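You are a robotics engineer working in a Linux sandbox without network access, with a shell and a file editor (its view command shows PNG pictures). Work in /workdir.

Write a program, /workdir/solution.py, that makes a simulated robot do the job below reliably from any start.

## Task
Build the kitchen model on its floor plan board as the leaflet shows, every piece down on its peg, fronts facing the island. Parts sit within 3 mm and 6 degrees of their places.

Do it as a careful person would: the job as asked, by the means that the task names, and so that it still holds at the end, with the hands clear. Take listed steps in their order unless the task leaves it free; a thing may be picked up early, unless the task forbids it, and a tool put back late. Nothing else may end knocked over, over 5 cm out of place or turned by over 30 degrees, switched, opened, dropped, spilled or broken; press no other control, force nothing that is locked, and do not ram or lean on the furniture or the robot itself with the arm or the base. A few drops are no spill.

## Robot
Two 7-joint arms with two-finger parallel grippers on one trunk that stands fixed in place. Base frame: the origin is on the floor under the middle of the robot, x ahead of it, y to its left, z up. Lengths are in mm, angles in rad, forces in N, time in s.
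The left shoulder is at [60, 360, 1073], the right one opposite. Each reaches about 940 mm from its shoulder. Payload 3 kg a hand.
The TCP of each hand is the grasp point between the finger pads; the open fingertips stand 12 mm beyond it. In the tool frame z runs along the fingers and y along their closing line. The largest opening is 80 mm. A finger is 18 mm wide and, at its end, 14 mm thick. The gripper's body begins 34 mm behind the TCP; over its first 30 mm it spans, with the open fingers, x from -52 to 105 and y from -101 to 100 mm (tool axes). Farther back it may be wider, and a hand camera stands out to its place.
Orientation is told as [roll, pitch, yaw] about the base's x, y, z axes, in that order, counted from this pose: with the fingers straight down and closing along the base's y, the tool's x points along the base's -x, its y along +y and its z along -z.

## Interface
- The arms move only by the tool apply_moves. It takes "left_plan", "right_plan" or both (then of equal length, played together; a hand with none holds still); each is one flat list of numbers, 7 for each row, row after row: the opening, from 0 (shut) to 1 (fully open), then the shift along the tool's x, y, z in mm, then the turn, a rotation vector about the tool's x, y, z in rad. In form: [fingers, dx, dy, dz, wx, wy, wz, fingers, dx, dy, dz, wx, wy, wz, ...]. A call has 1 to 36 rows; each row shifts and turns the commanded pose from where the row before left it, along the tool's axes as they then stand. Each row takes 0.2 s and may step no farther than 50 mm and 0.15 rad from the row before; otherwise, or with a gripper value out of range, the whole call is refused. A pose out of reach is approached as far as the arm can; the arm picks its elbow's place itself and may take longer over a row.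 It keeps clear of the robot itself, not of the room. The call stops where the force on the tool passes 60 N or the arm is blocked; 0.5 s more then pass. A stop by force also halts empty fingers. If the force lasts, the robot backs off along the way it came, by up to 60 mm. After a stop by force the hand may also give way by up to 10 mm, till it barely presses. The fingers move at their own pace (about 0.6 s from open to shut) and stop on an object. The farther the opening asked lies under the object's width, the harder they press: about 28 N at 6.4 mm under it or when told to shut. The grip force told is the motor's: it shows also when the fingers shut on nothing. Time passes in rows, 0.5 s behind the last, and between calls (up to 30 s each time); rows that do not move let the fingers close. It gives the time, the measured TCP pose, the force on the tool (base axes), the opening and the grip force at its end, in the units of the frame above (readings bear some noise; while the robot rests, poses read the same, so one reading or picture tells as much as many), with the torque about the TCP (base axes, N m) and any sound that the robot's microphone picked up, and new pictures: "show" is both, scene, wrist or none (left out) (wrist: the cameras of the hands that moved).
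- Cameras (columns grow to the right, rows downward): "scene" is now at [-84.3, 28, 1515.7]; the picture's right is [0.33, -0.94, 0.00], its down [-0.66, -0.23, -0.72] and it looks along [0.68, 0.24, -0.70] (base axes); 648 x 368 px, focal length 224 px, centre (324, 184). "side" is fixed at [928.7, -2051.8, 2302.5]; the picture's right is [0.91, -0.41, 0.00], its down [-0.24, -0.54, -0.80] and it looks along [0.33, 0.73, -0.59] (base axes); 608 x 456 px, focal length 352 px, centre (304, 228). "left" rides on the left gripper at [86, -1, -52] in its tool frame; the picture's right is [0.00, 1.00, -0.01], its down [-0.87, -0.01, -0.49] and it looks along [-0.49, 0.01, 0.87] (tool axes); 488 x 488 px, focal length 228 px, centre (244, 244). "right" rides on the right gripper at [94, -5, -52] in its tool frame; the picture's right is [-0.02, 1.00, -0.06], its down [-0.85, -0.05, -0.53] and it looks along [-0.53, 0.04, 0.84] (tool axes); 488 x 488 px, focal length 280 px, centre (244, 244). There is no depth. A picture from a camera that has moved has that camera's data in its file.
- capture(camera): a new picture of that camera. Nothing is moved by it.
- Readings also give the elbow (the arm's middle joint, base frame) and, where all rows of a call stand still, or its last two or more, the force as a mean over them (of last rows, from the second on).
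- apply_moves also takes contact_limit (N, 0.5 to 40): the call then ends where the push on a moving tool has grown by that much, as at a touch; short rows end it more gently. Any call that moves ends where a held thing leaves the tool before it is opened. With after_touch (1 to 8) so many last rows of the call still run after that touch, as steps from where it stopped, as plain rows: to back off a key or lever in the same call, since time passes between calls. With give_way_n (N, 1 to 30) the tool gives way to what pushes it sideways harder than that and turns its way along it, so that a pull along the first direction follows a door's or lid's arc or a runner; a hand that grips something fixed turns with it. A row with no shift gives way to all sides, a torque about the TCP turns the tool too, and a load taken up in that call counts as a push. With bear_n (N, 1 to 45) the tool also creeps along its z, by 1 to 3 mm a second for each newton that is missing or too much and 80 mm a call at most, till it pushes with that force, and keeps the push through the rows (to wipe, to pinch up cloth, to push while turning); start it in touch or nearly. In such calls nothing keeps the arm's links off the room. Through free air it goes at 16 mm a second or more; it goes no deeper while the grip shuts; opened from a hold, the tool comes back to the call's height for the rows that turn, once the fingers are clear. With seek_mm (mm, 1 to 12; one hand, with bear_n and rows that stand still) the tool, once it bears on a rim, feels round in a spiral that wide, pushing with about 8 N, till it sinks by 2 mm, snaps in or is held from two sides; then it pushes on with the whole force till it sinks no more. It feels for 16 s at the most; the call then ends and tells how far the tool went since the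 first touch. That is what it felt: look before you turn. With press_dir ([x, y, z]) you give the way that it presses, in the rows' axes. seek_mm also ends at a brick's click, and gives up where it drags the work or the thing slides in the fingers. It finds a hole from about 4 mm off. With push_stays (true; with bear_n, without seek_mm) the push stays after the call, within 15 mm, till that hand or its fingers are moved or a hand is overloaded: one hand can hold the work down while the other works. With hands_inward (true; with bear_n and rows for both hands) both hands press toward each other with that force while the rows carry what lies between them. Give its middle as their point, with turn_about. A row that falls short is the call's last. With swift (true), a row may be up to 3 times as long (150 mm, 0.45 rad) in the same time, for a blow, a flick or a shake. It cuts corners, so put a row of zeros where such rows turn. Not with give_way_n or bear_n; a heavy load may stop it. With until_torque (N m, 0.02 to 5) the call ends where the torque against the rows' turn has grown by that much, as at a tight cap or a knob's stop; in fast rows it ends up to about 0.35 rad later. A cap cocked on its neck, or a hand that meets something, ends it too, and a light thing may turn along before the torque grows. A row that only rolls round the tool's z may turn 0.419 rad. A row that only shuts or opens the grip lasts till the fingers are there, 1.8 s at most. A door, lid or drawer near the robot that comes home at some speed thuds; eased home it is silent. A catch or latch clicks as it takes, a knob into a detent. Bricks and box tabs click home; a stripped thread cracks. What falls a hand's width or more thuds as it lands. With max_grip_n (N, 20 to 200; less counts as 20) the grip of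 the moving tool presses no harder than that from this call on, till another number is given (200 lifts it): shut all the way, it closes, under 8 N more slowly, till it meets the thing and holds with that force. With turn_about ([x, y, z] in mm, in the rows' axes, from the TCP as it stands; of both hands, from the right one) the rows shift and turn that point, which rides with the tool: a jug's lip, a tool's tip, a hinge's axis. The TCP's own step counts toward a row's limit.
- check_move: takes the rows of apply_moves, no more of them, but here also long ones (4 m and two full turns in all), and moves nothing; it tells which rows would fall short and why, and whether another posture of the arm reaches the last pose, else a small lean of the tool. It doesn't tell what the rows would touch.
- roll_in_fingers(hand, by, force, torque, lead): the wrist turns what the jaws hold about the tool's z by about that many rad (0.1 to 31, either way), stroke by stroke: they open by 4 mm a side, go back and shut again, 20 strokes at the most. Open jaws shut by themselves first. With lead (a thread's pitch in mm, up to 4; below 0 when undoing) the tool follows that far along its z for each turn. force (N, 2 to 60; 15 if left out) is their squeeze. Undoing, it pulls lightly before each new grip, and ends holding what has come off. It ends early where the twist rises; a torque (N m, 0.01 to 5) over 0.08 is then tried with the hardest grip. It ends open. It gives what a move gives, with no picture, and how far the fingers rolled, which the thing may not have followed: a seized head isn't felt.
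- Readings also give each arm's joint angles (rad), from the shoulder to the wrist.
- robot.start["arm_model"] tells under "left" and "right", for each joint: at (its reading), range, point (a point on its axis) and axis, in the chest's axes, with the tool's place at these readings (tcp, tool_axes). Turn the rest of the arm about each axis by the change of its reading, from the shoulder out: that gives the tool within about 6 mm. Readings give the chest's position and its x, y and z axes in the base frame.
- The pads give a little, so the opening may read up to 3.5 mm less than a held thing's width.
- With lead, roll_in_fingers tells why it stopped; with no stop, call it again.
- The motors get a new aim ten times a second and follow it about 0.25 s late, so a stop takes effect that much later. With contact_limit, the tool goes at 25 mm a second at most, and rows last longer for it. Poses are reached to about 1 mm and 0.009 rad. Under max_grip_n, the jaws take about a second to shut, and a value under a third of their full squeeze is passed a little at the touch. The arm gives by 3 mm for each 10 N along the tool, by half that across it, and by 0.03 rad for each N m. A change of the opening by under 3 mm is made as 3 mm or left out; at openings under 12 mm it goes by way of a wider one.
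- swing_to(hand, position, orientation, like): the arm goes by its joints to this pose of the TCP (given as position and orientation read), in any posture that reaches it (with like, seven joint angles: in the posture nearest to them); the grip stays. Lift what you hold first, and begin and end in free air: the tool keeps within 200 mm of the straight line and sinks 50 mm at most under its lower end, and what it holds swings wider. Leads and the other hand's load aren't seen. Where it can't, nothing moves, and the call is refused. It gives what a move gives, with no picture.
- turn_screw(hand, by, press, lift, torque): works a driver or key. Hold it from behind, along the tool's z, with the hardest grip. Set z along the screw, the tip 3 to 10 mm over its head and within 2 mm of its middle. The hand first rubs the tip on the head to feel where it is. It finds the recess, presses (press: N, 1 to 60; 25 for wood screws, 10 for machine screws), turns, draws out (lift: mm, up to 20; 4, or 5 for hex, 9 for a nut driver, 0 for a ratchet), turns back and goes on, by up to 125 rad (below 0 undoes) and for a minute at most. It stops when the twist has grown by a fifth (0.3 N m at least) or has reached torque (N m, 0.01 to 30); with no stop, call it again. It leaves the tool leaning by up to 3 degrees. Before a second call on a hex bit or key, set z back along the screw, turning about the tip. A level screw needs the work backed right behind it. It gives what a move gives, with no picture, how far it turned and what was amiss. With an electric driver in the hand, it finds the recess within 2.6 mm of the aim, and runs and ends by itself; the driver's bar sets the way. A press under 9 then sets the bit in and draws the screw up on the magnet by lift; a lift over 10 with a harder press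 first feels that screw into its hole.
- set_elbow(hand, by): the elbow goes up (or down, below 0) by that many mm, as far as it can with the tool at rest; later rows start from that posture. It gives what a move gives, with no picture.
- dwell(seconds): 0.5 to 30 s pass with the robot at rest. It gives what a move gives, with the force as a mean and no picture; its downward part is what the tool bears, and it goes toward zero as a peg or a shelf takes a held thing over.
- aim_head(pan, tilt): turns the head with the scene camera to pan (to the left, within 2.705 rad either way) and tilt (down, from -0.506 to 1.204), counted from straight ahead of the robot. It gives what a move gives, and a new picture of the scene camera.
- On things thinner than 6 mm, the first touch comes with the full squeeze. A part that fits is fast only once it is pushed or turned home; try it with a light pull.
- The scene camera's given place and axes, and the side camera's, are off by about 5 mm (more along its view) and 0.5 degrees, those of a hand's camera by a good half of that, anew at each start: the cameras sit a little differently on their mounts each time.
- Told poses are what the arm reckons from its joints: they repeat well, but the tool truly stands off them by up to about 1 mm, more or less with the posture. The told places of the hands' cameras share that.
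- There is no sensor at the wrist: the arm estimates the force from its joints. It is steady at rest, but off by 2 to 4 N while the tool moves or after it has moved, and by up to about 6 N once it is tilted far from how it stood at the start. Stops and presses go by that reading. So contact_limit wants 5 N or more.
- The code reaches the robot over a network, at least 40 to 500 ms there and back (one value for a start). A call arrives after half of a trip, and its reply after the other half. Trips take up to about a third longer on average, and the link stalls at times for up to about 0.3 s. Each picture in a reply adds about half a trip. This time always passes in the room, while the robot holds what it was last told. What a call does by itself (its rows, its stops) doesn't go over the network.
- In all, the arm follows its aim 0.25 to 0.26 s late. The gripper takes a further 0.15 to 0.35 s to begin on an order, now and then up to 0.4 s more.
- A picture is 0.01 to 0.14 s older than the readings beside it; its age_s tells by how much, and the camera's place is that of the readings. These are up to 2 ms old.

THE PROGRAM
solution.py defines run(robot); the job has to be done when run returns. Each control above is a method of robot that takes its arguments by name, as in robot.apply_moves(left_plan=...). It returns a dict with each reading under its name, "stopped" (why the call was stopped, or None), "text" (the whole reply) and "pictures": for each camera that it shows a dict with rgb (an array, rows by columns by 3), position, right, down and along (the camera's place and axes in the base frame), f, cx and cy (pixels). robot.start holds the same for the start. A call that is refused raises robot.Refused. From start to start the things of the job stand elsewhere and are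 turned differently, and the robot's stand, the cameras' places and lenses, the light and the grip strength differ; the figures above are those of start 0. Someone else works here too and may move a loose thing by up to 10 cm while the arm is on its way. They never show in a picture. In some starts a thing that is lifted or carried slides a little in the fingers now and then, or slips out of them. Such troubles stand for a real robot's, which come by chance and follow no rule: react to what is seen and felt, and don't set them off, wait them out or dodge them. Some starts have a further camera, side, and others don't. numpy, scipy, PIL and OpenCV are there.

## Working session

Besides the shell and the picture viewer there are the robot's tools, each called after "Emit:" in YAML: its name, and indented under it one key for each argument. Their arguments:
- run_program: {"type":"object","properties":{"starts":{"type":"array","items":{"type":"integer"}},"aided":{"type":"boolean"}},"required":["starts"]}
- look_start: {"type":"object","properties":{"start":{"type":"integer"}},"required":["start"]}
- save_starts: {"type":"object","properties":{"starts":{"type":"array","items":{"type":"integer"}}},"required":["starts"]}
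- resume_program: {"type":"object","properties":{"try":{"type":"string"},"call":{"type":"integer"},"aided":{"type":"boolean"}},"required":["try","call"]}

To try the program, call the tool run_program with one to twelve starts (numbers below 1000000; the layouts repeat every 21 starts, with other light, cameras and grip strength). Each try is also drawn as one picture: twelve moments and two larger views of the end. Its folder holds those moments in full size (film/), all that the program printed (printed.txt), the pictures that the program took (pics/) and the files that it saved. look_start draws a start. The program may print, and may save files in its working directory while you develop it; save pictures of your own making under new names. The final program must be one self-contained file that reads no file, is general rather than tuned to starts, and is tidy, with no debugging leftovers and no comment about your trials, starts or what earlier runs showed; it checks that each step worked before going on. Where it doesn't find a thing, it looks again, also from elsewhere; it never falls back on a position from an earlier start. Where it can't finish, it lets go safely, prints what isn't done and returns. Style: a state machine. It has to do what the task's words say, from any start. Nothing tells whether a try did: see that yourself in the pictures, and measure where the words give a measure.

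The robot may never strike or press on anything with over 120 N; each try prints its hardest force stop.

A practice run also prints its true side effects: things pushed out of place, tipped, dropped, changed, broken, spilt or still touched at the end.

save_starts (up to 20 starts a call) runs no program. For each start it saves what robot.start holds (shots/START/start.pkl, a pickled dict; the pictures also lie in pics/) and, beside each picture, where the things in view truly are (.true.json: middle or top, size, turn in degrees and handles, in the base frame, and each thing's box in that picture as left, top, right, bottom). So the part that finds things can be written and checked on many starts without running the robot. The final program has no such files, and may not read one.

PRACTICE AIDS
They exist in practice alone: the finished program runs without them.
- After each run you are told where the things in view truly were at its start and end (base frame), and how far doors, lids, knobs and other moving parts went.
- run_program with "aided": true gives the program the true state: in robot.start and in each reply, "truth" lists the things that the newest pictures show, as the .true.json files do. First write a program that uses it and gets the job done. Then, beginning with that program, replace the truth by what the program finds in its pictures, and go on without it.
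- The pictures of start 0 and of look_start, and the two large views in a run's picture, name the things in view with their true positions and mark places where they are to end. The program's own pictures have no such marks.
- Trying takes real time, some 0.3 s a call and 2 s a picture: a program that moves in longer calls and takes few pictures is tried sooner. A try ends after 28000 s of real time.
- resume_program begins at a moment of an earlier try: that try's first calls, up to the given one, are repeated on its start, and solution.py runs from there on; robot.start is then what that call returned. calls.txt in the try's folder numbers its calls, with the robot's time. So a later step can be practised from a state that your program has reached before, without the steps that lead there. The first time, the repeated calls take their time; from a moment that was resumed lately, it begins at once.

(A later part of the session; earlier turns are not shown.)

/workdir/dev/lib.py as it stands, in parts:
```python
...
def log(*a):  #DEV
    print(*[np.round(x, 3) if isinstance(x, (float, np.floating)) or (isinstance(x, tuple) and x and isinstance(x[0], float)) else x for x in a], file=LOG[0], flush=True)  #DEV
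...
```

Emit:
run_program:
  starts: [42,43,44,45,46,47,48,49,50]
  aided: true

```text
start 42: the program ran to its end; ended at 1355 s after 758 calls; force stops 0; side effects: none; picture: runs/020_start42/film.png
truly, at the start (base frame, mm): floor plan board middle [744.0, 172.0, 750.0], turned -66.0 degrees; corner block middle [556.0, 383.0, 759.0], turned 31.0 degrees; narrow cabinet block middle [646.0, -46.0, 759.0], turned -64.0 degrees; drawer block middle [557.0, 437.0, 759.0], turned -105.0 degrees; dishwasher block middle [588.0, 181.0, 759.0], turned -94.0 degrees; sink block middle [824.0, -40.0, 759.0], turned -165.0 degrees; wide cabinet block middle [691.0, 417.0, 759.0], turned -169.0 degrees; microwave block middle [691.0, 633.0, 789.0], turned 80.0 degrees; fridge block middle [534.0, 614.0, 789.0], turned -115.0 degrees; oven block middle [704.0, 479.0, 789.0], turned 151.0 degrees; pantry block middle [741.0, 589.0, 789.0], turned 173.0 degrees; cupboard wall block middle [780.0, 425.0, 799.0], turned 51.0 degrees; island block middle [739.0, -83.0, 757.0], turned -102.0 degrees; model island slab middle [695.0, -169.0, 744.0], turned 1.0 degrees; hob block middle [878.0, -54.0, 741.0], turned 94.0 degrees; model bowl piece middle [835.0, -200.0, 744.0], turned 153.0 degrees
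truly, at the end (base frame, mm): floor plan board middle [744.0, 172.0, 750.0], turned -66.0 degrees; corner block middle [763.0, 293.0, 770.0], turned 114.0 degrees; narrow cabinet block middle [777.0, 261.0, 770.0], turned -66.0 degrees; drawer block middle [790.0, 232.0, 770.0], turned -66.0 degrees; dishwasher block middle [735.0, 282.0, 770.0], turned 24.0 degrees; sink block middle [703.0, 267.0, 770.0], turned 24.0 degrees; wide cabinet block middle [658.0, 247.0, 770.0], turned 24.0 degrees; microwave block middle [801.0, 205.0, 801.0], turned -66.0 degrees; fridge block middle [818.0, 168.0, 801.0], turned -66.0 degrees; oven block middle [835.0, 129.0, 801.0], turned -66.0 degrees; pantry block middle [847.0, 101.0, 801.0], turned -66.0 degrees; cupboard wall block middle [791.0, 270.0, 801.0], turned -66.0 degrees; island block middle [734.0, 155.0, 769.0], turned -66.0 degrees; model island slab middle [730.0, 154.0, 791.0], turned -66.0 degrees; hob block middle [742.0, 160.0, 798.0], turned 114.0 degrees; model bowl piece middle [719.0, 149.0, 801.0], turned 141.0 degrees
The model is built.

start 43: the program ran to its end; ended at 2803 s after 2179 calls; force stops 0; side effects: none; picture: runs/020_start43/film.png
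truly, at the start (base frame, mm): floor plan board middle [625.0, 108.0, 764.0], turned -81.0 degrees; corner block middle [476.0, 472.0, 773.0], turned 29.0 degrees; narrow cabinet block middle [569.0, -150.0, 773.0], turned 25.0 degrees; drawer block middle [560.0, -295.0, 773.0], turned 10.0 degrees; dishwasher block middle [720.0, -136.0, 773.0], turned -104.0 degrees; sink block middle [418.0, 266.0, 773.0], turned 149.0 degrees; wide cabinet block middle [501.0, 382.0, 773.0], turned 11.0 degrees; microwave block middle [599.0, 363.0, 806.0], turned -59.0 degrees; fridge block middle [681.0, 326.0, 806.0], turned 130.0 degrees; oven block middle [561.0, 300.0, 806.0], turned 126.0 degrees; pantry block middle [502.0, 273.0, 806.0], turned 102.0 degrees; cupboard wall block middle [856.0, 388.0, 772.0], turned -169.0 degrees; island block middle [479.0, -223.0, 772.0], turned -89.0 degrees; model island slab middle [634.0, -274.0, 757.0], turned -178.0 degrees; hob block middle [653.0, -199.0, 754.0], turned 0.0 degrees; model bowl piece middle [750.0, -228.0, 757.0], turned -68.0 degrees
truly, at the end (base frame, mm): floor plan board middle [625.0, 108.0, 764.0], turned -81.0 degrees; corner block middle [678.0, 231.0, 786.0], turned 100.0 degrees; narrow cabinet block middle [628.0, -178.0, 770.0], turned 98.0 degrees; drawer block middle [560.0, -295.0, 773.0], turned 10.0 degrees; dishwasher block middle [720.0, -136.0, 773.0], turned -104.0 degrees; sink block middle [418.0, 266.0, 773.0], turned 149.0 degrees; wide cabinet block middle [501.0, 382.0, 773.0], turned 11.0 degrees; microwave block middle [599.0, 363.0, 806.0], turned -59.0 degrees; fridge block middle [681.0, 326.0, 806.0], turned 130.0 degrees; oven block middle [561.0, 300.0, 806.0],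 turned 126.0 degrees; pantry block middle [502.0, 273.0, 806.0], turned 102.0 degrees; cupboard wall block middle [856.0, 388.0, 772.0], turned -169.0 degrees; island block middle [479.0, -223.0, 772.0], turned -89.0 degrees; model island slab middle [634.0, -274.0, 757.0], turned -178.0 degrees; hob block middle [657.0, -204.0, 754.0], turned 2.0 degrees; model bowl piece middle [750.0, -228.0, 757.0], turned -68.0 degrees
carry: the left arm was stopped (stopped in row 3 (left hand): the held thing left the tool; the commanded pose is now the measured one)
choose: the narrow cabinet isn't to be seen
choose: the narrow cabinet isn't to be seen
choose: the narrow cabinet isn't to be seen
choose: the narrow cabinet isn't to be seen
choose: the narrow cabinet isn't to be seen
choose: the narrow cabinet isn't to be seen
Not on their pegs: narrow cabinet, drawers, dishwasher, sink, wide cabinet, wall, microwave, fridge, oven, pantry, island, slab, bowl, hob, left stool, right stool

start 44: the program ran to its end; ended at 1264 s after 772 calls; force stops 0; side effects: none; picture: runs/020_start44/film.png
truly, at the start (base frame, mm): floor plan board middle [685.0, 234.0, 746.0], turned -84.0 degrees; corner block middle [622.0, -16.0, 755.0], turned 47.0 degrees; narrow cabinet block middle [541.0, 606.0, 755.0], turned -116.0 degrees; drawer block middle [738.0, 653.0, 755.0], turned -126.0 degrees; dishwasher block middle [774.0, -76.0, 755.0], turned -45.0 degrees; sink block middle [712.0, -41.0, 755.0], turned -102.0 degrees; wide cabinet block middle [525.0, 109.0, 755.0], turned -62.0 degrees; microwave block middle [484.0, 553.0, 784.0], turned 41.0 degrees; fridge block middle [638.0, 451.0, 784.0], turned -106.0 degrees; oven block middle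 [666.0, 540.0, 784.0], turned -53.0 degrees; pantry block middle [612.0, 531.0, 784.0], turned -165.0 degrees; cupboard wall block middle [823.0, 463.0, 784.0], turned -174.0 degrees; island block middle [543.0, -75.0, 753.0], turned -41.0 degrees; model island slab middle [727.0, 37.0, 740.0], turned -82.0 degrees; hob block middle [806.0, 11.0, 737.0], turned 145.0 degrees; model bowl piece middle [676.0, -145.0, 740.0], turned 142.0 degrees
truly, at the end (base frame, mm): floor plan board middle [685.0, 234.0, 746.0], turned -84.0 degrees; corner block middle [738.0, 342.0, 766.0], turned 98.0 degrees; narrow cabinet block middle [742.0, 307.0, 766.0], turned -83.0 degrees; drawer block middle [745.0, 277.0, 766.0], turned -84.0 degrees; dishwasher block middle [709.0, 339.0, 766.0], turned 7.0 degrees; sink block middle [674.0, 335.0, 766.0], turned 7.0 degrees; wide cabinet block middle [626.0, 330.0, 766.0], turned 7.0 degrees; microwave block middle [748.0, 249.0, 795.0], turned -84.0 degrees; fridge block middle [753.0, 210.0, 795.0], turned -84.0 degrees; oven block middle [757.0, 168.0, 795.0], turned -83.0 degrees; pantry block middle [761.0, 138.0, 795.0], turned -83.0 degrees; cupboard wall block middle [757.0, 312.0, 795.0], turned -84.0 degrees; island block middle [671.0, 222.0, 765.0], turned 96.0 degrees; model island slab middle [667.0, 221.0, 786.0], turned -84.0 degrees; hob block middle [680.0, 223.0, 793.0], turned -84.0 degrees; model bowl piece middle [655.0, 220.0, 796.0], turned -159.0 degrees
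The model is built.

start 45: the program ran to its end; ended at 1108 s after 683 calls; force stops 0; side effects: none; picture: runs/020_start45/film.png
truly, at the start (base frame, mm): floor plan board middle [717.0, 115.0, 750.0], turned -101.0 degrees; corner block middle [855.0, 482.0, 759.0], turned 77.0 degrees; narrow cabinet block middle [671.0, 326.0, 759.0], turned 27.0 degrees; drawer block middle [753.0, 339.0, 759.0], turned 179.0 degrees; dishwasher block middle [586.0, -48.0, 759.0], turned -81.0 degrees; sink block middle [689.0, -199.0, 759.0], turned 78.0 degrees; wide cabinet block middle [554.0, 165.0, 759.0], turned -49.0 degrees; microwave block middle [928.0, 336.0, 792.0], turned 155.0 degrees; fridge block middle [773.0, 486.0, 792.0], turned -127.0 degrees; oven block middle [936.0, 191.0, 792.0], turned -162.0 degrees; pantry block middle [595.0, 333.0, 792.0], turned 12.0 degrees; cupboard wall block middle [660.0, 444.0, 792.0], turned -157.0 degrees; island block middle [576.0, -280.0, 758.0], turned 131.0 degrees; model island slab middle [758.0, -109.0, 743.0], turned -42.0 degrees; hob block middle [745.0, -294.0, 740.0], turned 75.0 degrees; model bowl piece middle [765.0, -236.0, 743.0], turned -147.0 degrees
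truly, at the end (base frame, mm): floor plan board middle [717.0, 115.0, 750.0], turned -101.0 degrees; corner block middle [807.0, 211.0, 772.0], turned -101.0 degrees; narrow cabinet block middle [800.0, 173.0, 772.0], turned -101.0 degrees; drawer block middle [794.0, 140.0, 772.0], turned -101.0 degrees; dishwasher block middle [776.0, 218.0, 772.0], turned -11.0 degrees; sink block middle [737.0, 225.0, 772.0], turned -11.0 degrees; wide cabinet block middle [687.0, 235.0, 772.0], turned -11.0 degrees; microwave block middle [788.0, 110.0, 804.0], turned -101.0 degrees; fridge block middle [780.0, 67.0, 804.0], turned -101.0 degrees; oven block middle [772.0, 22.0, 804.0], turned -101.0 degrees; pantry block middle [765.0, -11.0, 804.0], turned -100.0 degrees; cupboard wall block middle [818.0, 174.0, 804.0], turned -101.0 degrees; island block middle [698.0, 106.0, 770.0], turned 79.0 degrees; model island slab middle [694.0, 107.0, 793.0], turned -101.0 degrees; hob block middle [709.0, 104.0, 801.0], turned 80.0 degrees; model bowl piece middle [681.0, 109.0, 805.0], turned -168.0 degrees
grasp: the island isn't at the fingers
The model is built.

start 46: the program ran to its end; ended at 1330 s after 805 calls; force stops 0; side effects: none; picture: runs/020_start46/film.png
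truly, at the start (base frame, mm): floor plan board middle [452.0, 104.0, 751.0], turned -83.0 degrees; corner block middle [286.0, 150.0, 759.0], turned 36.0 degrees; narrow cabinet block middle [287.0, 543.0, 759.0], turned 123.0 degrees; drawer block middle [255.0, 506.0, 759.0], turned -42.0 degrees; dishwasher block middle [400.0, -292.0, 759.0], turned 66.0 degrees; sink block middle [404.0, -97.0, 759.0], turned -44.0 degrees; wide cabinet block middle [285.0, 283.0, 759.0], turned -70.0 degrees; microwave block middle [451.0, 414.0, 788.0], turned -59.0 degrees; fridge block middle [344.0, 302.0, 788.0], turned 119.0 degrees; oven block middle [252.0, 438.0, 788.0], turned 141.0 degrees; pantry block middle [661.0, 243.0, 788.0], turned -22.0 degrees; cupboard wall block middle [550.0, 444.0, 788.0], turned 160.0 degrees; island block middle [573.0, -193.0, 758.0], turned 60.0 degrees; model island slab middle [574.0, -72.0, 745.0], turned 170.0 degrees; hob block middle [411.0, -179.0, 742.0], turned 135.0 degrees; model bowl piece middle [476.0, -128.0, 745.0], turned 74.0 degrees
truly, at the end (base frame, mm): floor plan board middle [448.0, 106.0, 751.0], turned -81.0 degrees; corner block middle [495.0, 214.0, 770.0], turned 99.0 degrees; narrow cabinet block middle [500.0, 180.0, 770.0], turned -81.0 degrees; drawer block middle [505.0, 150.0, 770.0], turned -81.0 degrees; dishwasher block middle [467.0, 210.0, 770.0], turned 9.0 degrees; sink block middle [433.0, 205.0, 770.0], turned 9.0 degrees; wide cabinet block middle [387.0, 197.0, 770.0], turned 9.0 degrees; microwave block middle [510.0, 123.0, 799.0], turned -81.0 degrees; fridge block middle [515.0, 84.0, 799.0], turned -81.0 degrees; oven block middle [522.0, 44.0, 799.0], turned -81.0 degrees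; pantry block middle [526.0, 15.0, 799.0], turned -81.0 degrees; cupboard wall block middle [516.0, 185.0, 799.0], turned -81.0 degrees; island block middle [435.0, 93.0, 769.0], turned 99.0 degrees; model island slab middle [431.0, 92.0, 790.0], turned -81.0 degrees; hob block middle [445.0, 94.0, 797.0], turned 99.0 degrees; model bowl piece middle [419.0, 90.0, 800.0], turned 17.0 degrees
grasp: the drawers isn't at the fingers
The model is built.

start 47: the program ran to its end; ended at 2322 s after 1673 calls; force stops 0; side effects: none; picture: runs/020_start47/film.png
truly, at the start (base frame, mm): floor plan board middle [770.0, 227.0, 747.0], turned -89.0 degrees; corner block middle [553.0, 522.0, 756.0], turned 133.0 degrees; narrow cabinet block middle [569.0, -35.0, 756.0], turned 151.0 degrees; drawer block middle [615.0, 145.0, 756.0], turned -85.0 degrees; dishwasher block middle [702.0, 482.0, 756.0], turned -157.0 degrees; sink block middle [559.0, 59.0, 756.0], turned -111.0 degrees; wide cabinet block middle [736.0, -41.0, 756.0], turned -173.0 degrees; microwave block middle [947.0, 397.0, 788.0], turned -175.0 degrees; fridge block middle [566.0, 300.0, 788.0], turned -46.0 degrees; oven block middle [693.0, 589.0, 788.0], turned 168.0 degrees; pantry block middle [621.0, 490.0, 788.0], turned 44.0 degrees; cupboard wall block middle [845.0, 545.0, 747.0], turned -111.0 degrees; island block middle [623.0, -242.0, 754.0], turned 137.0 degrees; model island slab middle [830.0, 1.0, 740.0], turned 82.0 degrees; hob block middle [751.0, -104.0, 737.0], turned 143.0 degrees; model bowl piece middle [771.0, 10.0, 740.0], turned 100.0 degrees
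truly, at the end (base frame, mm): floor plan board middle [770.0, 227.0, 747.0], turned -89.0 degrees; corner block middle [839.0, 338.0, 768.0], turned -88.0 degrees; narrow cabinet block middle [840.0, 301.0, 768.0], turned -89.0 degrees; drawer block middle [840.0, 267.0, 768.0], turned -89.0 degrees; dishwasher block middle [807.0, 339.0, 768.0], turned 1.0 degrees; sink block middle [768.0, 338.0, 768.0], turned 1.0 degrees; wide cabinet block middle [716.0, 337.0, 768.0], turned 1.0 degrees; microwave block middle [841.0, 237.0, 801.0], turned -89.0 degrees; fridge block middle [842.0, 192.0, 801.0], turned -89.0 degrees; oven block middle [843.0, 146.0, 801.0], turned -89.0 degrees; pantry block middle [844.0, 114.0, 801.0], turned -89.0 degrees; cupboard wall block middle [858.0, 305.0, 801.0], turned -89.0 degrees; island block middle [754.0, 214.0, 767.0], turned -89.0 degrees; model island slab middle [750.0, 213.0, 790.0], turned -89.0 degrees; hob block middle [766.0, 213.0, 798.0], turned -89.0 degrees; model bowl piece middle [737.0, 213.0, 801.0], turned 175.0 degrees
carry: the left arm was stopped (stopped in row 4 (left hand): the held thing left the tool; the commanded pose is now the measured one)
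choose: the fridge isn't to be seen
choose: the fridge isn't to be seen
grasp: the left arm was stopped (stopped in row 5 (left hand): the held thing left the tool; the commanded pose is now the measured one)
carry: the oven has slipped out of the fingers
The model is built.

start 48: the program ran to its end; ended at 610 s after 383 calls; force stops 0; side effects: none; picture: runs/020_start48/film.png
truly, at the start (base frame, mm): floor plan board middle [520.0, 83.0, 746.0], turned -91.0 degrees; corner block middle [337.0, -279.0, 756.0], turned 14.0 degrees; narrow cabinet block middle [458.0, -167.0, 756.0], turned -177.0 degrees; drawer block middle [385.0, 554.0, 756.0], turned 70.0 degrees; dishwasher block middle [549.0, -289.0, 756.0], turned 48.0 degrees; sink block middle [361.0, 430.0, 756.0], turned 157.0 degrees; wide cabinet block middle [352.0, -114.0, 756.0], turned -13.0 degrees; microwave block middle [507.0, 529.0, 789.0], turned 171.0 degrees; fridge block middle [778.0, 289.0, 789.0], turned -96.0 degrees; oven block middle [349.0, 240.0, 789.0], turned -62.0 degrees; pantry block middle [502.0, 324.0, 789.0], turned -58.0 degrees; cupboard wall block middle [611.0, 471.0, 789.0], turned 45.0 degrees; island block middle [449.0, -295.0, 754.0], turned -24.0 degrees; model island slab middle [573.0, -121.0, 739.0], turned 152.0 degrees; hob block middle [363.0, -207.0, 736.0], turned 32.0 degrees; model bowl piece middle [598.0, -197.0, 739.0], turned -20.0 degrees
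truly, at the end (base frame, mm): floor plan board middle [520.0, 83.0, 746.0], turned -91.0 degrees; corner block middle [595.0, 194.0, 768.0], turned -91.0 degrees; narrow cabinet block middle [594.0, 156.0, 768.0], turned -91.0 degrees; drawer block middle [438.0, 587.0, 745.0], turned 27.0 degrees; dishwasher block middle [549.0, -289.0, 756.0], turned 48.0 degrees; sink block middle [361.0, 430.0, 756.0], turned 157.0 degrees; wide cabinet block middle [352.0, -114.0, 756.0], turned -13.0 degrees; microwave block middle [507.0, 529.0, 789.0], turned 171.0 degrees; fridge block middle [778.0, 289.0, 789.0], turned -96.0 degrees; oven block middle [349.0, 240.0, 789.0], turned -62.0 degrees; pantry block middle [502.0, 324.0, 789.0], turned -58.0 degrees; cupboard wall block middle [611.0, 471.0, 789.0], turned 45.0 degrees; island block middle [449.0, -295.0, 754.0], turned -24.0 degrees; model island slab middle [573.0, -121.0, 739.0], turned 152.0 degrees; hob block middle [363.0, -207.0, 736.0], turned 32.0 degrees; model bowl piece middle [598.0, -197.0, 739.0], turned -20.0 degrees
carry: the left arm was stopped (stopped in row 5 (left hand): the held thing left the tool; the commanded pose is now the measured one)
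choose: no hand can get the drawers to its peg
choose: no hand can get the drawers to its peg
choose: no hand can get the drawers to its peg
choose: no hand can get the drawers to its peg
choose: no hand can get the drawers to its peg
choose: no hand can get the drawers to its peg
choose: no hand can get the drawers to its peg
choose: no hand can get the drawers to its peg
choose: no hand can get the drawers to its peg
Not on their pegs: drawers, dishwasher, sink, wide cabinet, wall, microwave, fridge, oven, pantry, island, slab, bowl, hob, left stool, right stool

start 49: the program ran to its end; ended at 2854 s after 1843 calls; force stops 0; side effects: km drawers on the floor; picture: runs/020_start49/film.png
truly, at the start (base frame, mm): floor plan board middle [672.0, 212.0, 757.0], turned 18.0 degrees; corner block middle [820.0, -75.0, 766.0], turned -27.0 degrees; narrow cabinet block middle [683.0, 402.0, 766.0], turned 59.0 degrees; drawer block middle [555.0, 38.0, 766.0], turned 43.0 degrees; dishwasher block middle [663.0, 510.0, 766.0], turned -161.0 degrees; sink block middle [512.0, 398.0, 766.0], turned -122.0 degrees; wide cabinet block middle [614.0, -160.0, 766.0], turned -80.0 degrees; microwave block middle [878.0, 594.0, 796.0], turned -91.0 degrees; fridge block middle [528.0, 478.0, 796.0], turned 87.0 degrees; oven block middle [901.0, 392.0, 796.0], turned -120.0 degrees; pantry block middle [564.0, 358.0, 796.0], turned 125.0 degrees; cupboard wall block middle [602.0, 524.0, 796.0], turned 100.0 degrees; island block middle [671.0, -40.0, 764.0], turned -110.0 degrees; model island slab middle [771.0, -5.0, 751.0], turned -81.0 degrees; hob block middle [614.0, -9.0, 747.0], turned 51.0 degrees; model bowl piece middle [529.0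, -139.0, 750.0], turned 6.0 degrees
truly, at the end (base frame, mm): floor plan board middle [672.0, 212.0, 757.0], turned 18.0 degrees; corner block middle [534.0, 237.0, 781.0], turned 15.0 degrees; narrow cabinet block middle [585.0, 253.0, 777.0], turned 18.0 degrees; drawer block middle [514.0, -186.0, 16.0], turned 0.0 degrees; dishwasher block middle [663.0, 510.0, 766.0], turned -161.0 degrees; sink block middle [512.0, 398.0, 766.0], turned -122.0 degrees; wide cabinet block middle [614.0, -160.0, 766.0], turned -80.0 degrees; microwave block middle [878.0, 594.0, 796.0], turned -91.0 degrees; fridge block middle [528.0, 478.0, 796.0], turned 87.0 degrees; oven block middle [901.0, 392.0, 796.0], turned -120.0 degrees; pantry block middle [564.0, 358.0, 796.0], turned 125.0 degrees; cupboard wall block middle [602.0, 524.0, 796.0], turned 100.0 degrees; island block middle [671.0, -40.0, 764.0], turned -110.0 degrees; model island slab middle [771.0, -5.0, 751.0], turned -81.0 degrees; hob block middle [614.0, -9.0, 747.0], turned 51.0 degrees; model bowl piece middle [529.0, -139.0, 750.0], turned 6.0 degrees
seat: the narrow cabinet doesn't go down on its peg
carry: the left arm was stopped (stopped in row 4 (left hand): the held thing left the tool; the commanded pose is now the measured one)
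grasp: the left arm was stopped (stopped in row 3 (left hand): the force on the tool changed by as much as was asked; the commanded pose now lies on the row's line, as far along as the tool got)
choose: the narrow cabinet isn't to be seen
carry: the left arm was stopped (stopped in row 6 (left hand): the held thing left the tool; the commanded pose is now the measured one)
carry: the drawers has slipped out of the fingers
choose: the drawers isn't to be seen
choose: the drawers isn't to be seen
Not on their pegs: drawers, dishwasher, sink, wide cabinet, wall, microwave, fridge, oven, pantry, island, slab, bowl, hob, left stool, right stool
finish: the left arm has no clear way

start 50: the program ran to its end; ended at 893 s after 478 calls; force stops 0; side effects: none; picture: runs/020_start50/film.png
truly, at the start (base frame, mm): floor plan board middle [687.0, 196.0, 754.0], turned 12.0 degrees; corner block middle [642.0, 569.0, 764.0], turned 110.0 degrees; narrow cabinet block middle [570.0, -218.0, 764.0], turned -162.0 degrees; drawer block middle [853.0, -58.0, 764.0], turned -58.0 degrees; dishwasher block middle [712.0, 428.0, 764.0], turned -64.0 degrees; sink block middle [658.0, 484.0, 764.0], turned -141.0 degrees; wide cabinet block middle [610.0, -141.0, 764.0], turned 55.0 degrees; microwave block middle [614.0, 339.0, 795.0], turned -169.0 degrees; fridge block middle [562.0, 518.0, 795.0], turned 26.0 degrees; oven block middle [571.0, 410.0, 795.0], turned 43.0 degrees; pantry block middle [604.0, 634.0, 795.0], turned -72.0 degrees; cupboard wall block middle [907.0, 468.0, 752.0], turned 2.0 degrees; island block middle [679.0, -170.0, 762.0], turned 55.0 degrees; model island slab middle [756.0, -27.0, 748.0], turned -93.0 degrees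; hob block middle [840.0, -134.0, 745.0], turned -15.0 degrees; model bowl piece middle [788.0, -98.0, 748.0], turned 165.0 degrees
truly, at the end (base frame, mm): floor plan board middle [687.0, 196.0, 754.0], turned 12.0 degrees; corner block middle [577.0, 231.0, 781.0], turned 14.0 degrees; narrow cabinet block middle [688.0, 220.0, 768.0], turned 111.0 degrees; drawer block middle [853.0, -58.0, 764.0], turned -58.0 degrees; dishwasher block middle [712.0, 428.0, 764.0], turned -64.0 degrees; sink block middle [658.0, 484.0, 764.0], turned -141.0 degrees; wide cabinet block middle [610.0, -141.0, 764.0], turned 55.0 degrees; microwave block middle [614.0, 339.0, 795.0], turned -169.0 degrees; fridge block middle [562.0, 518.0, 795.0], turned 26.0 degrees; oven block middle [571.0, 410.0, 795.0], turned 43.0 degrees; pantry block middle [604.0, 634.0, 795.0], turned -72.0 degrees; cupboard wall block middle [907.0, 468.0, 752.0], turned 2.0 degrees; island block middle [679.0, -170.0, 762.0], turned 55.0 degrees; model island slab middle [756.0, -27.0, 748.0], turned -93.0 degrees; hob block middle [840.0, -134.0, 745.0], turned -15.0 degrees; model bowl piece middle [788.0, -98.0, 748.0], turned 165.0 degrees
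carry: the right arm was stopped (stopped in row 5 (right hand): the force on the tool changed by as much as was asked; the commanded pose now lies on the row's line, as far along as the tool got)
carry: the left arm was stopped (stopped in row 5 (left hand): the force on the tool changed by as much as was asked; the commanded pose now lies on the row's line, as far along as the tool got)
carry: the left arm was stopped (stopped in row 4 (left hand): the force on the tool changed by as much as was asked; the commanded pose now lies on the row's line, as far along as the tool got)
carry: the left arm was stopped (stopped in row 5 (left hand): the force on the tool changed by as much as was asked; the commanded pose now lies on the row's line, as far along as the tool got)
carry: the left arm was stopped (stopped in row 4 (left hand): the force on the tool changed by as much as was asked; the commanded pose now lies on the row's line, as far along as the tool got)
carry: the right arm was stopped (stopped in row 5 (right hand): the force on the tool changed by as much as was asked; the commanded pose now lies on the row's line, as far along as the tool got)
carry: the left arm was stopped (stopped in row 4 (left hand): the force on the tool changed by as much as was asked; the commanded pose now lies on the row's line, as far along as the tool got)
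carry: the right arm was stopped (stopped in row 5 (right hand): the force on the tool changed by as much as was asked; the commanded pose now lies on the row's line, as far along as the tool got)
carry: the left arm was stopped (stopped in row 4 (left hand): the force on the tool changed by as much as was asked; the commanded pose now lies on the row's line, as far along as the tool got)
carry: the right arm was stopped (stopped in row 5 (right hand): the force on the tool changed by as much as was asked; the commanded pose now lies on the row's line, as far along as the tool got)
Not on their pegs: narrow cabinet, drawers, dishwasher, sink, wide cabinet, wall, microwave, fridge, oven, pantry, island, slab, bowl, hob, left stool, right stool
```

```bash
cd /workdir/dev; cat seg.sh; cat > ev.sh <<'EOF'
#!/bin/sh
# key events of a run: ev.sh RUN [maxlines]
grep "TROUBLE\|CRASH\|^move\|closed\|^slid\|TRUE moved\|^tried\|^doubt\|^released\|^found" ../runs/$1/log.txt | sed 's/(stopped in row.*hand): /(/; s/; the commanded.*//; s/\.0\b//g; s/  */ /g' | cut -c1-${3:-165} | head -${2:-40}
EOF
for s in 43 48; do echo == $s; sh ev.sh 020_start$s 36 | tail -n +3; done
```

```text
#!/bin/sh
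# seg.sh run t0 t1 : log between times
awk -v a=$2 -v b=$3 '/^==/{split($3,x,"=");t=x[2]+0} t>=a&&t<=b' /workdir/runs/$1/log.txt | grep -v -e '^swing' -e '^\[\] ' | sed 's/  */ /g; s/stopped in row.*changed by as much.*/TOUCH/; s/\[ /[/g; s/ \]/]/g' | cut -c1-${4:-170}
== 43
move corner left tool [475.19 473.33 792.36] [-0.25 0.43 -0.87] 33.967 50.967 grip [ 0. 1.13 43.86] to [696.47 471.81 748.5 ] False 0
closed 33.9 33.967 [-3.4 0.1 2.4]
 TRUE moved corner [476, 472, 773] -> [697, 472, 799] 29 -> 90 tilt 0
 TRUE moved corner [697, 472, 799] -> [697, 471, 773] 90 -> 90 tilt 0
released corner [-0.15 0.24 0. 0. -0. 0.46]
move corner left tool [696.24 470.74 792.71] [-0. 0.26 -0.97] 31.844 48.844 grip [-0.91 0. 44.21] to [677.15 231. 761.24] True 0
closed 31.9 31.844 [-1.8 -0.2 0.9]
 TRUE moved corner [697, 471, 773] -> [677, 230, 812] 90 -> 99 tilt 0
 TRUE moved corner [677, 230, 812] -> [677, 230, 799] 99 -> 99 tilt 0
tried corner [ 0.49 -0.06 0.13] 0.062
 TRUE moved corner [677, 230, 799] -> [678, 231, 786] 99 -> 100 tilt 0
released corner [-0.07 -0.48 0. 0. -0. 0.28]
move narrow cabinet left tool [ 569.65 -149.87 792.71] [-0.23 -0.11 -0.97] 31.844 48.844 grip [ 0.91 0. 44.21] to [683.65 193.67 761.24] True 0
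closed 31.9 31.844 [-2.3 2.8 0. ]
TROUBLE CARRY the left arm was stopped (the held thing left the tool
 TRUE moved narrow cabinet [569, -150, 773] -> [628, -178, 770] 25 -> 98 tilt 90
 TRUE moved hob [653, -199, 754] -> [657, -204, 754] 0 -> 2 tilt 0
found [] unsure [] missing ['narrow cabinet']
found [] unsure [] missing ['narrow cabinet']
found [] unsure [] missing ['narrow cabinet']
found [] unsure [] missing ['narrow cabinet']
TROUBLE CHOOSE the narrow cabinet isn't to be seen
found [] unsure [] missing ['narrow cabinet']
found [] unsure [] missing ['narrow cabinet']
found ['narrow cabinet'] unsure ['narrow cabinet'] missing []
found [] unsure [] missing ['narrow cabinet']
TROUBLE CHOOSE the narrow cabinet isn't to be seen
found [] unsure [] missing ['narrow cabinet']
found [] unsure [] missing ['narrow cabinet']
found [] unsure [] missing ['narrow cabinet']
found [] unsure [] missing ['narrow cabinet']
TROUBLE CHOOSE the narrow cabinet isn't to be seen
found [] unsure [] missing ['narrow cabinet']
found [] unsure [] missing ['narrow cabinet']
== 48
found ['microwave', 'fridge', 'oven', 'pantry'] unsure ['microwave'] missing []
found ['microwave', 'fridge', 'oven', 'pantry'] unsure ['microwave'] missing []
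move corner left tool [ 336.73 -279.29 759.1 ] [ 0. -0. -1.] 34.03 51.03 grip [ 0. 0. 27.96] to [595.16 194.35 743.9 ] True 0
move corner left tool [ 336.73 -279.29 775.56] [ 0. 0. -1.] 31.903 48.903 grip [-0. 0. 44.42] to [595.16 194.35 743.9 ] True 0
move corner left tool [ 337.61 -279.08 775.44] [-0.25 -0.06 -0.97] 31.903 48.903 grip [ 0.91 -0. 44.3 ] to [595.16 194.35 743.9 ] True 0
move corner right tool [ 337.61 -279.08 775.44] [-0.25 -0.06 -0.97] 31.903 48.903 grip [ 0.91 -0. 44.3 ] to [595.16 194.35 743.9 ] True 0
closed 31.8 31.903 [-0.4 -0.1 0.6]
 TRUE moved corner [337, -279, 756] -> [595, 194, 794] 14 -> -91 tilt 0
 TRUE moved corner [595, 194, 794] -> [595, 193, 781] -91 -> -91 tilt 0
tried corner [ 0.13 0.18 -0.04] -0.16
 TRUE moved corner [595, 193, 781] -> [595, 194, 768] -91 -> -91 tilt 0
released corner [ 0.3 0.07 0. -0. -0. -0.03]
move narrow cabinet right tool [ 458.5 -167.32 775.56] [ 0. 0. -1.] 31.903 48.903 grip [ 0. 0. 44.42] to [593.58 155.4 743.9 ] True 0
closed 30.9 31.903 [ 0. -0.3 0.5]
 TRUE moved narrow cabinet [458, -167, 756] -> [593, 149, 842] -177 -> -91 tilt 0
 TRUE moved narrow cabinet [593, 149, 842] -> [594, 149, 781] -91 -> -91 tilt 0
tried narrow cabinet [0.15 0.49 0. ] -0.361
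 TRUE moved narrow cabinet [594, 149, 781] -> [594, 156, 768] -91 -> -91 tilt 0
released narrow cabinet [ 0.39 -0.14 0. -0. 0. 0.05]
move drawers left tool [384.24 552.43 774.53] [ 0.23 0.67 -0.71] 31.903 48.903 grip [-2.02 0. 43.39] to [456.93 143.4 743.9 ] False 0
closed 31.8 31.903 [ 2.1 -1.5 -0.8]
TROUBLE CARRY the left arm was stopped (the held thing left the tool
 TRUE moved drawers [385, 554, 756] -> [438, 587, 745] 70 -> 27 tilt 90
found ['drawers'] unsure ['drawers'] missing []
found ['drawers'] unsure ['drawers'] missing []
found ['drawers'] unsure ['drawers'] missing []
found ['drawers'] unsure ['drawers'] missing []
TROUBLE CHOOSE no hand can get the drawers to its peg
found [] unsure [] missing []
TROUBLE CHOOSE no hand can get the drawers to its peg
found [] unsure [] missing []
TROUBLE CHOOSE no hand can get the drawers to its peg
found [] unsure [] missing []
TROUBLE CHOOSE no hand can get the drawers to its peg
```

```bash
cd /workdir/dev; sh ev.sh 020_start50 22 | tail -n +2;  echo; sh ev.sh 020_start49 90 | tail -n +2
```

```text
move corner left tool [642.7 568.73 778.05] [-0.24 0.1 -0.97] 44.599 61.599 grip [-0.62 -0.66 37.95] to [567.41 240.5 752.3 ] True 0
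closed 44.2 44.599 [-0.4 1.1 2.4]
 TRUE moved corner [642, 569, 764] -> [567, 241, 805] 110 -> 12 tilt 0
 TRUE moved corner [567, 241, 805] -> [568, 241, 788] 12 -> 12 tilt 0
tried corner [ 0.56 -0.1 0.15] 0.399
 TRUE moved corner [568, 241, 788] -> [579, 232, 781] 12 -> 14 tilt 15
released corner [ 2.59 1.67 0. 0. -0. 3.16]
found [] unsure [] missing []
move narrow cabinet right tool [ 571.54 -217.47 781.9 ] [-0.48 -0.15 -0.87] 30.503 47.503 grip [-1.75 0. 41.8 ] to [603.35 248.35 752.3 ] True 0
closed 30.3 30.503 [-0.6 -1.2 1.6]
 TRUE moved narrow cabinet [570, -218, 764] -> [609, 249, 847] -162 -> 12 tilt 0
TROUBLE CARRY the right arm was stopped (the force on the tool changed by as much as was asked
 TRUE moved narrow cabinet [609, 249, 847] -> [676, 39, 789] 12 -> -60 tilt 0
 TRUE moved narrow cabinet [676, 39, 789] -> [676, 39, 764] -60 -> -60 tilt 0
released narrow cabinet [-0.16 0.23 0. 0. 0. -0.01]
move narrow cabinet left tool [675.36 40.51 781.9 ] [ 0.25 -0.43 -0.87] 30.503 47.503 grip [-1.75 0. 41.8 ] to [603.41 248.35 752.3 ] True 0
closed 30.3 30.503 [-1.3 -0.2 2.9]
 TRUE moved narrow cabinet [676, 39, 764] -> [612, 249, 849] -60 -> 12 tilt 1
TROUBLE CARRY the left arm was stopped (the force on the tool changed by as much as was asked
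 TRUE moved narrow cabinet [612, 249, 849] -> [626, 199, 801] 12 -> -60 tilt 0
 TRUE moved narrow cabinet [626, 199, 801] -> [626, 200, 776] -60 -> -60 tilt 0

found ['corner', 'narrow cabinet', 'drawers', 'dishwasher', 'sink', 'wide cabinet'] unsure [] missing []
move corner right tool [819.13 -75.18 782.98] [ 0.12 0.23 -0.97] 31.299 48.299 grip [ 0. 0.91 40.37] to [552.12 243.09 754.34] True 0
closed 31.4 31.299 [-0.8 -0.6 -0.8]
 TRUE moved corner [820, -75, 766] -> [556, 244, 803] -27 -> 18 tilt 0
 TRUE moved corner [556, 244, 803] -> [556, 243, 790] 18 -> 19 tilt 0
tried corner [ 0.18 -0.52 -0.05] 0.063
 TRUE moved corner [556, 243, 790] -> [553, 242, 777] 19 -> 18 tilt 0
released corner [-0.13 0.18 0. 0. -0. -0.02]
move narrow cabinet left tool [682.88 402.33 768.6 ] [ 0. -0. -1.] 37.168 54.168 grip [ 0. 0. 26.] to [743.42 495.35 742.6 ] False 0
doubt rest 0.356
found [] unsure [] missing []
move narrow cabinet left tool [682.5 402.38 768.6 ] [ 0. -0. -1.] 37.168 54.168 grip [ 0. 0. 26.] to [743.42 495.35 742.6 ] False 0
closed 37.4 37.168 [ 1.3 -1.7 0.3]
 TRUE moved narrow cabinet [683, 402, 766] -> [744, 496, 805] 59 -> 120 tilt 0
 TRUE moved narrow cabinet [744, 496, 805] -> [745, 496, 766] 120 -> 120 tilt 0
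released narrow cabinet [-0.23 -0.65 0. 0. 0. -0.06]
move narrow cabinet left tool [750.26 484.79 782.63] [-0.25 0.43 -0.87] 29.343 46.343 grip [-12.33 0. 40.02] to [585.55 253.82 754.34] True 0
closed 29.2 29.343 [ 2.5 -1.5 0.8]
 TRUE moved narrow cabinet [745, 496, 766] -> [593, 251, 847] 120 -> 18 tilt 1
 TRUE moved narrow cabinet [593, 251, 847] -> [592, 251, 789] 18 -> 18 tilt 1
tried narrow cabinet [ 0.09 -0.07 0.05] 5.463
 TRUE moved corner [553, 242, 777] -> [553, 242, 782] 18 -> 18 tilt 1
 TRUE moved narrow cabinet [592, 251, 789] -> [587, 254, 788] 18 -> 18 tilt 0
tried narrow cabinet [-1.68 0.04 -0.98] 4.463
 TRUE moved narrow cabinet [587, 254, 788] -> [584, 253, 787] 18 -> 18 tilt 0
tried narrow cabinet [-0.91 1.17 -0.53] 4.463
 TRUE moved narrow cabinet [584, 253, 787] -> [586, 251, 787] 18 -> 18 tilt 1
tried narrow cabinet [-0.66 -1.57 -0.39] 6.663
 TRUE moved corner [552, 241, 783] -> [552, 243, 781] 17 -> 18 tilt 3
 TRUE moved narrow cabinet [586, 251, 787] -> [585, 255, 787] 18 -> 18 tilt 0
tried narrow cabinet [-1.92 1.63 -1.12] 8.663
 TRUE moved narrow cabinet [585, 255, 787] -> [585, 251, 789] 18 -> 18 tilt 1
tried narrow cabinet [0.52 2.01 0.3 ] 6.663
 TRUE moved narrow cabinet [585, 251, 789] -> [588, 252, 787] 18 -> 18 tilt 1
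tried narrow cabinet [-2.54 -0.4 -1.48] 9.363
TROUBLE SEAT the narrow cabinet doesn't go down on its peg
TROUBLE CARRY the left arm was stopped (the held thing left the tool
 TRUE moved corner [553, 241, 781] -> [534, 237, 781] 18 -> 15 tilt 15
 TRUE moved narrow cabinet [588, 252, 787] -> [571, 261, 785] 18 -> 18 tilt 29
found [] unsure [] missing ['narrow cabinet']
found [] unsure [] missing ['narrow cabinet']
found [] unsure [] missing ['narrow cabinet']
found ['narrow cabinet'] unsure ['narrow cabinet'] missing []
move narrow cabinet left tool [569.85 277.26 796.67] [-0.08 0.24 -0.97] 29.343 36.343 grip [-9.68 0. 40.37] to [686.24 388.79 742.6 ] False 0
TROUBLE GRASP the left arm was stopped (the force on the tool changed by as much as was asked
found [] unsure [] missing ['narrow cabinet']
found [] unsure [] missing ['narrow cabinet']
found ['narrow cabinet'] unsure ['narrow cabinet'] missing []
found [] unsure [] missing ['narrow cabinet']
TROUBLE CHOOSE the narrow cabinet isn't to be seen
found [] unsure [] missing ['narrow cabinet']
found [] unsure [] missing ['narrow cabinet']
found ['narrow cabinet'] unsure ['narrow cabinet'] missing []
found ['narrow cabinet'] unsure ['narrow cabinet'] missing []
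move narrow cabinet left tool [565.96 261.74 799.02] [ 0.37 0.27 -0.89] 47.355 56.196 grip [ 4.37 5.53 35.73] to [632.65 147.28 754.34] False 0
closed 46.2 47.355 [0.1 1.7 1. ]
 TRUE moved narrow cabinet [572, 262, 785] -> [634, 148, 806] 18 -> 150 tilt 1
slid H [-0.8 -0.2 -6.7]
 TRUE moved narrow cabinet [634, 148, 806] -> [631, 145, 777] 150 -> 148 tilt 0
released narrow cabinet [-1.39 1.36 0. -0. -0. -1.37]
found ['narrow cabinet'] unsure [] missing []
move narrow cabinet left tool [640.93 139.31 794.2 ] [-0.43 0.26 -0.86] 29.343 46.343 grip [-12.33 0. 40.02] to [585.76 254.24 754.34] True 0
closed 29.2 29.343 [ 1.7 -0.2 -0.3]
 TRUE moved narrow cabinet [631, 145, 777] -> [591, 250, 847] 148 -> 18 tilt 0
 TRUE moved narrow cabinet [591, 250, 847] -> [591, 249, 791] 18 -> 18 tilt 0
tried narrow cabinet [ 0.12 0.3 -0.07] -0.264
 TRUE moved narrow cabinet [591, 249, 791] -> [585, 253, 777] 18 -> 18 tilt 0
released narrow cabinet [-0.13 0.34 0. 0. 0. 0.06]
move drawers left tool [560.11 43.25 782.63] [-0.37 -0.34 -0.87] 29.343 46.343 grip [ 6.47 0. 40.02] to [615.78 263.51 754.34] True 0
closed 29.2 29.343 [-0.2 0.1 0.8]
TROUBLE CARRY the left arm was stopped (the held thing left the tool
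TROUBLE CARRY the drawers has slipped out of the fingers
 TRUE moved drawers [555, 38, 766] -> [514, -186, 16] 43 -> 0 tilt 90
found [] unsure [] missing ['drawers']
found [] unsure [] missing ['drawers']
found [] unsure [] missing ['drawers']
found [] unsure [] missing ['drawers']
TROUBLE CHOOSE the drawers isn't to be seen
found [] unsure [] missing ['drawers']
found [] unsure [] missing ['drawers']
found [] unsure [] missing ['drawers']
found [] unsure [] missing ['drawers']
TROUBLE CHOOSE the drawers isn't to be seen
found [] unsure [] missing ['drawers']
found [] unsure [] missing ['drawers']
found ['drawers'] unsure ['drawers'] missing []
found [] unsure [] missing ['drawers']
TROUBLE FINISH the left arm has no clear way
```

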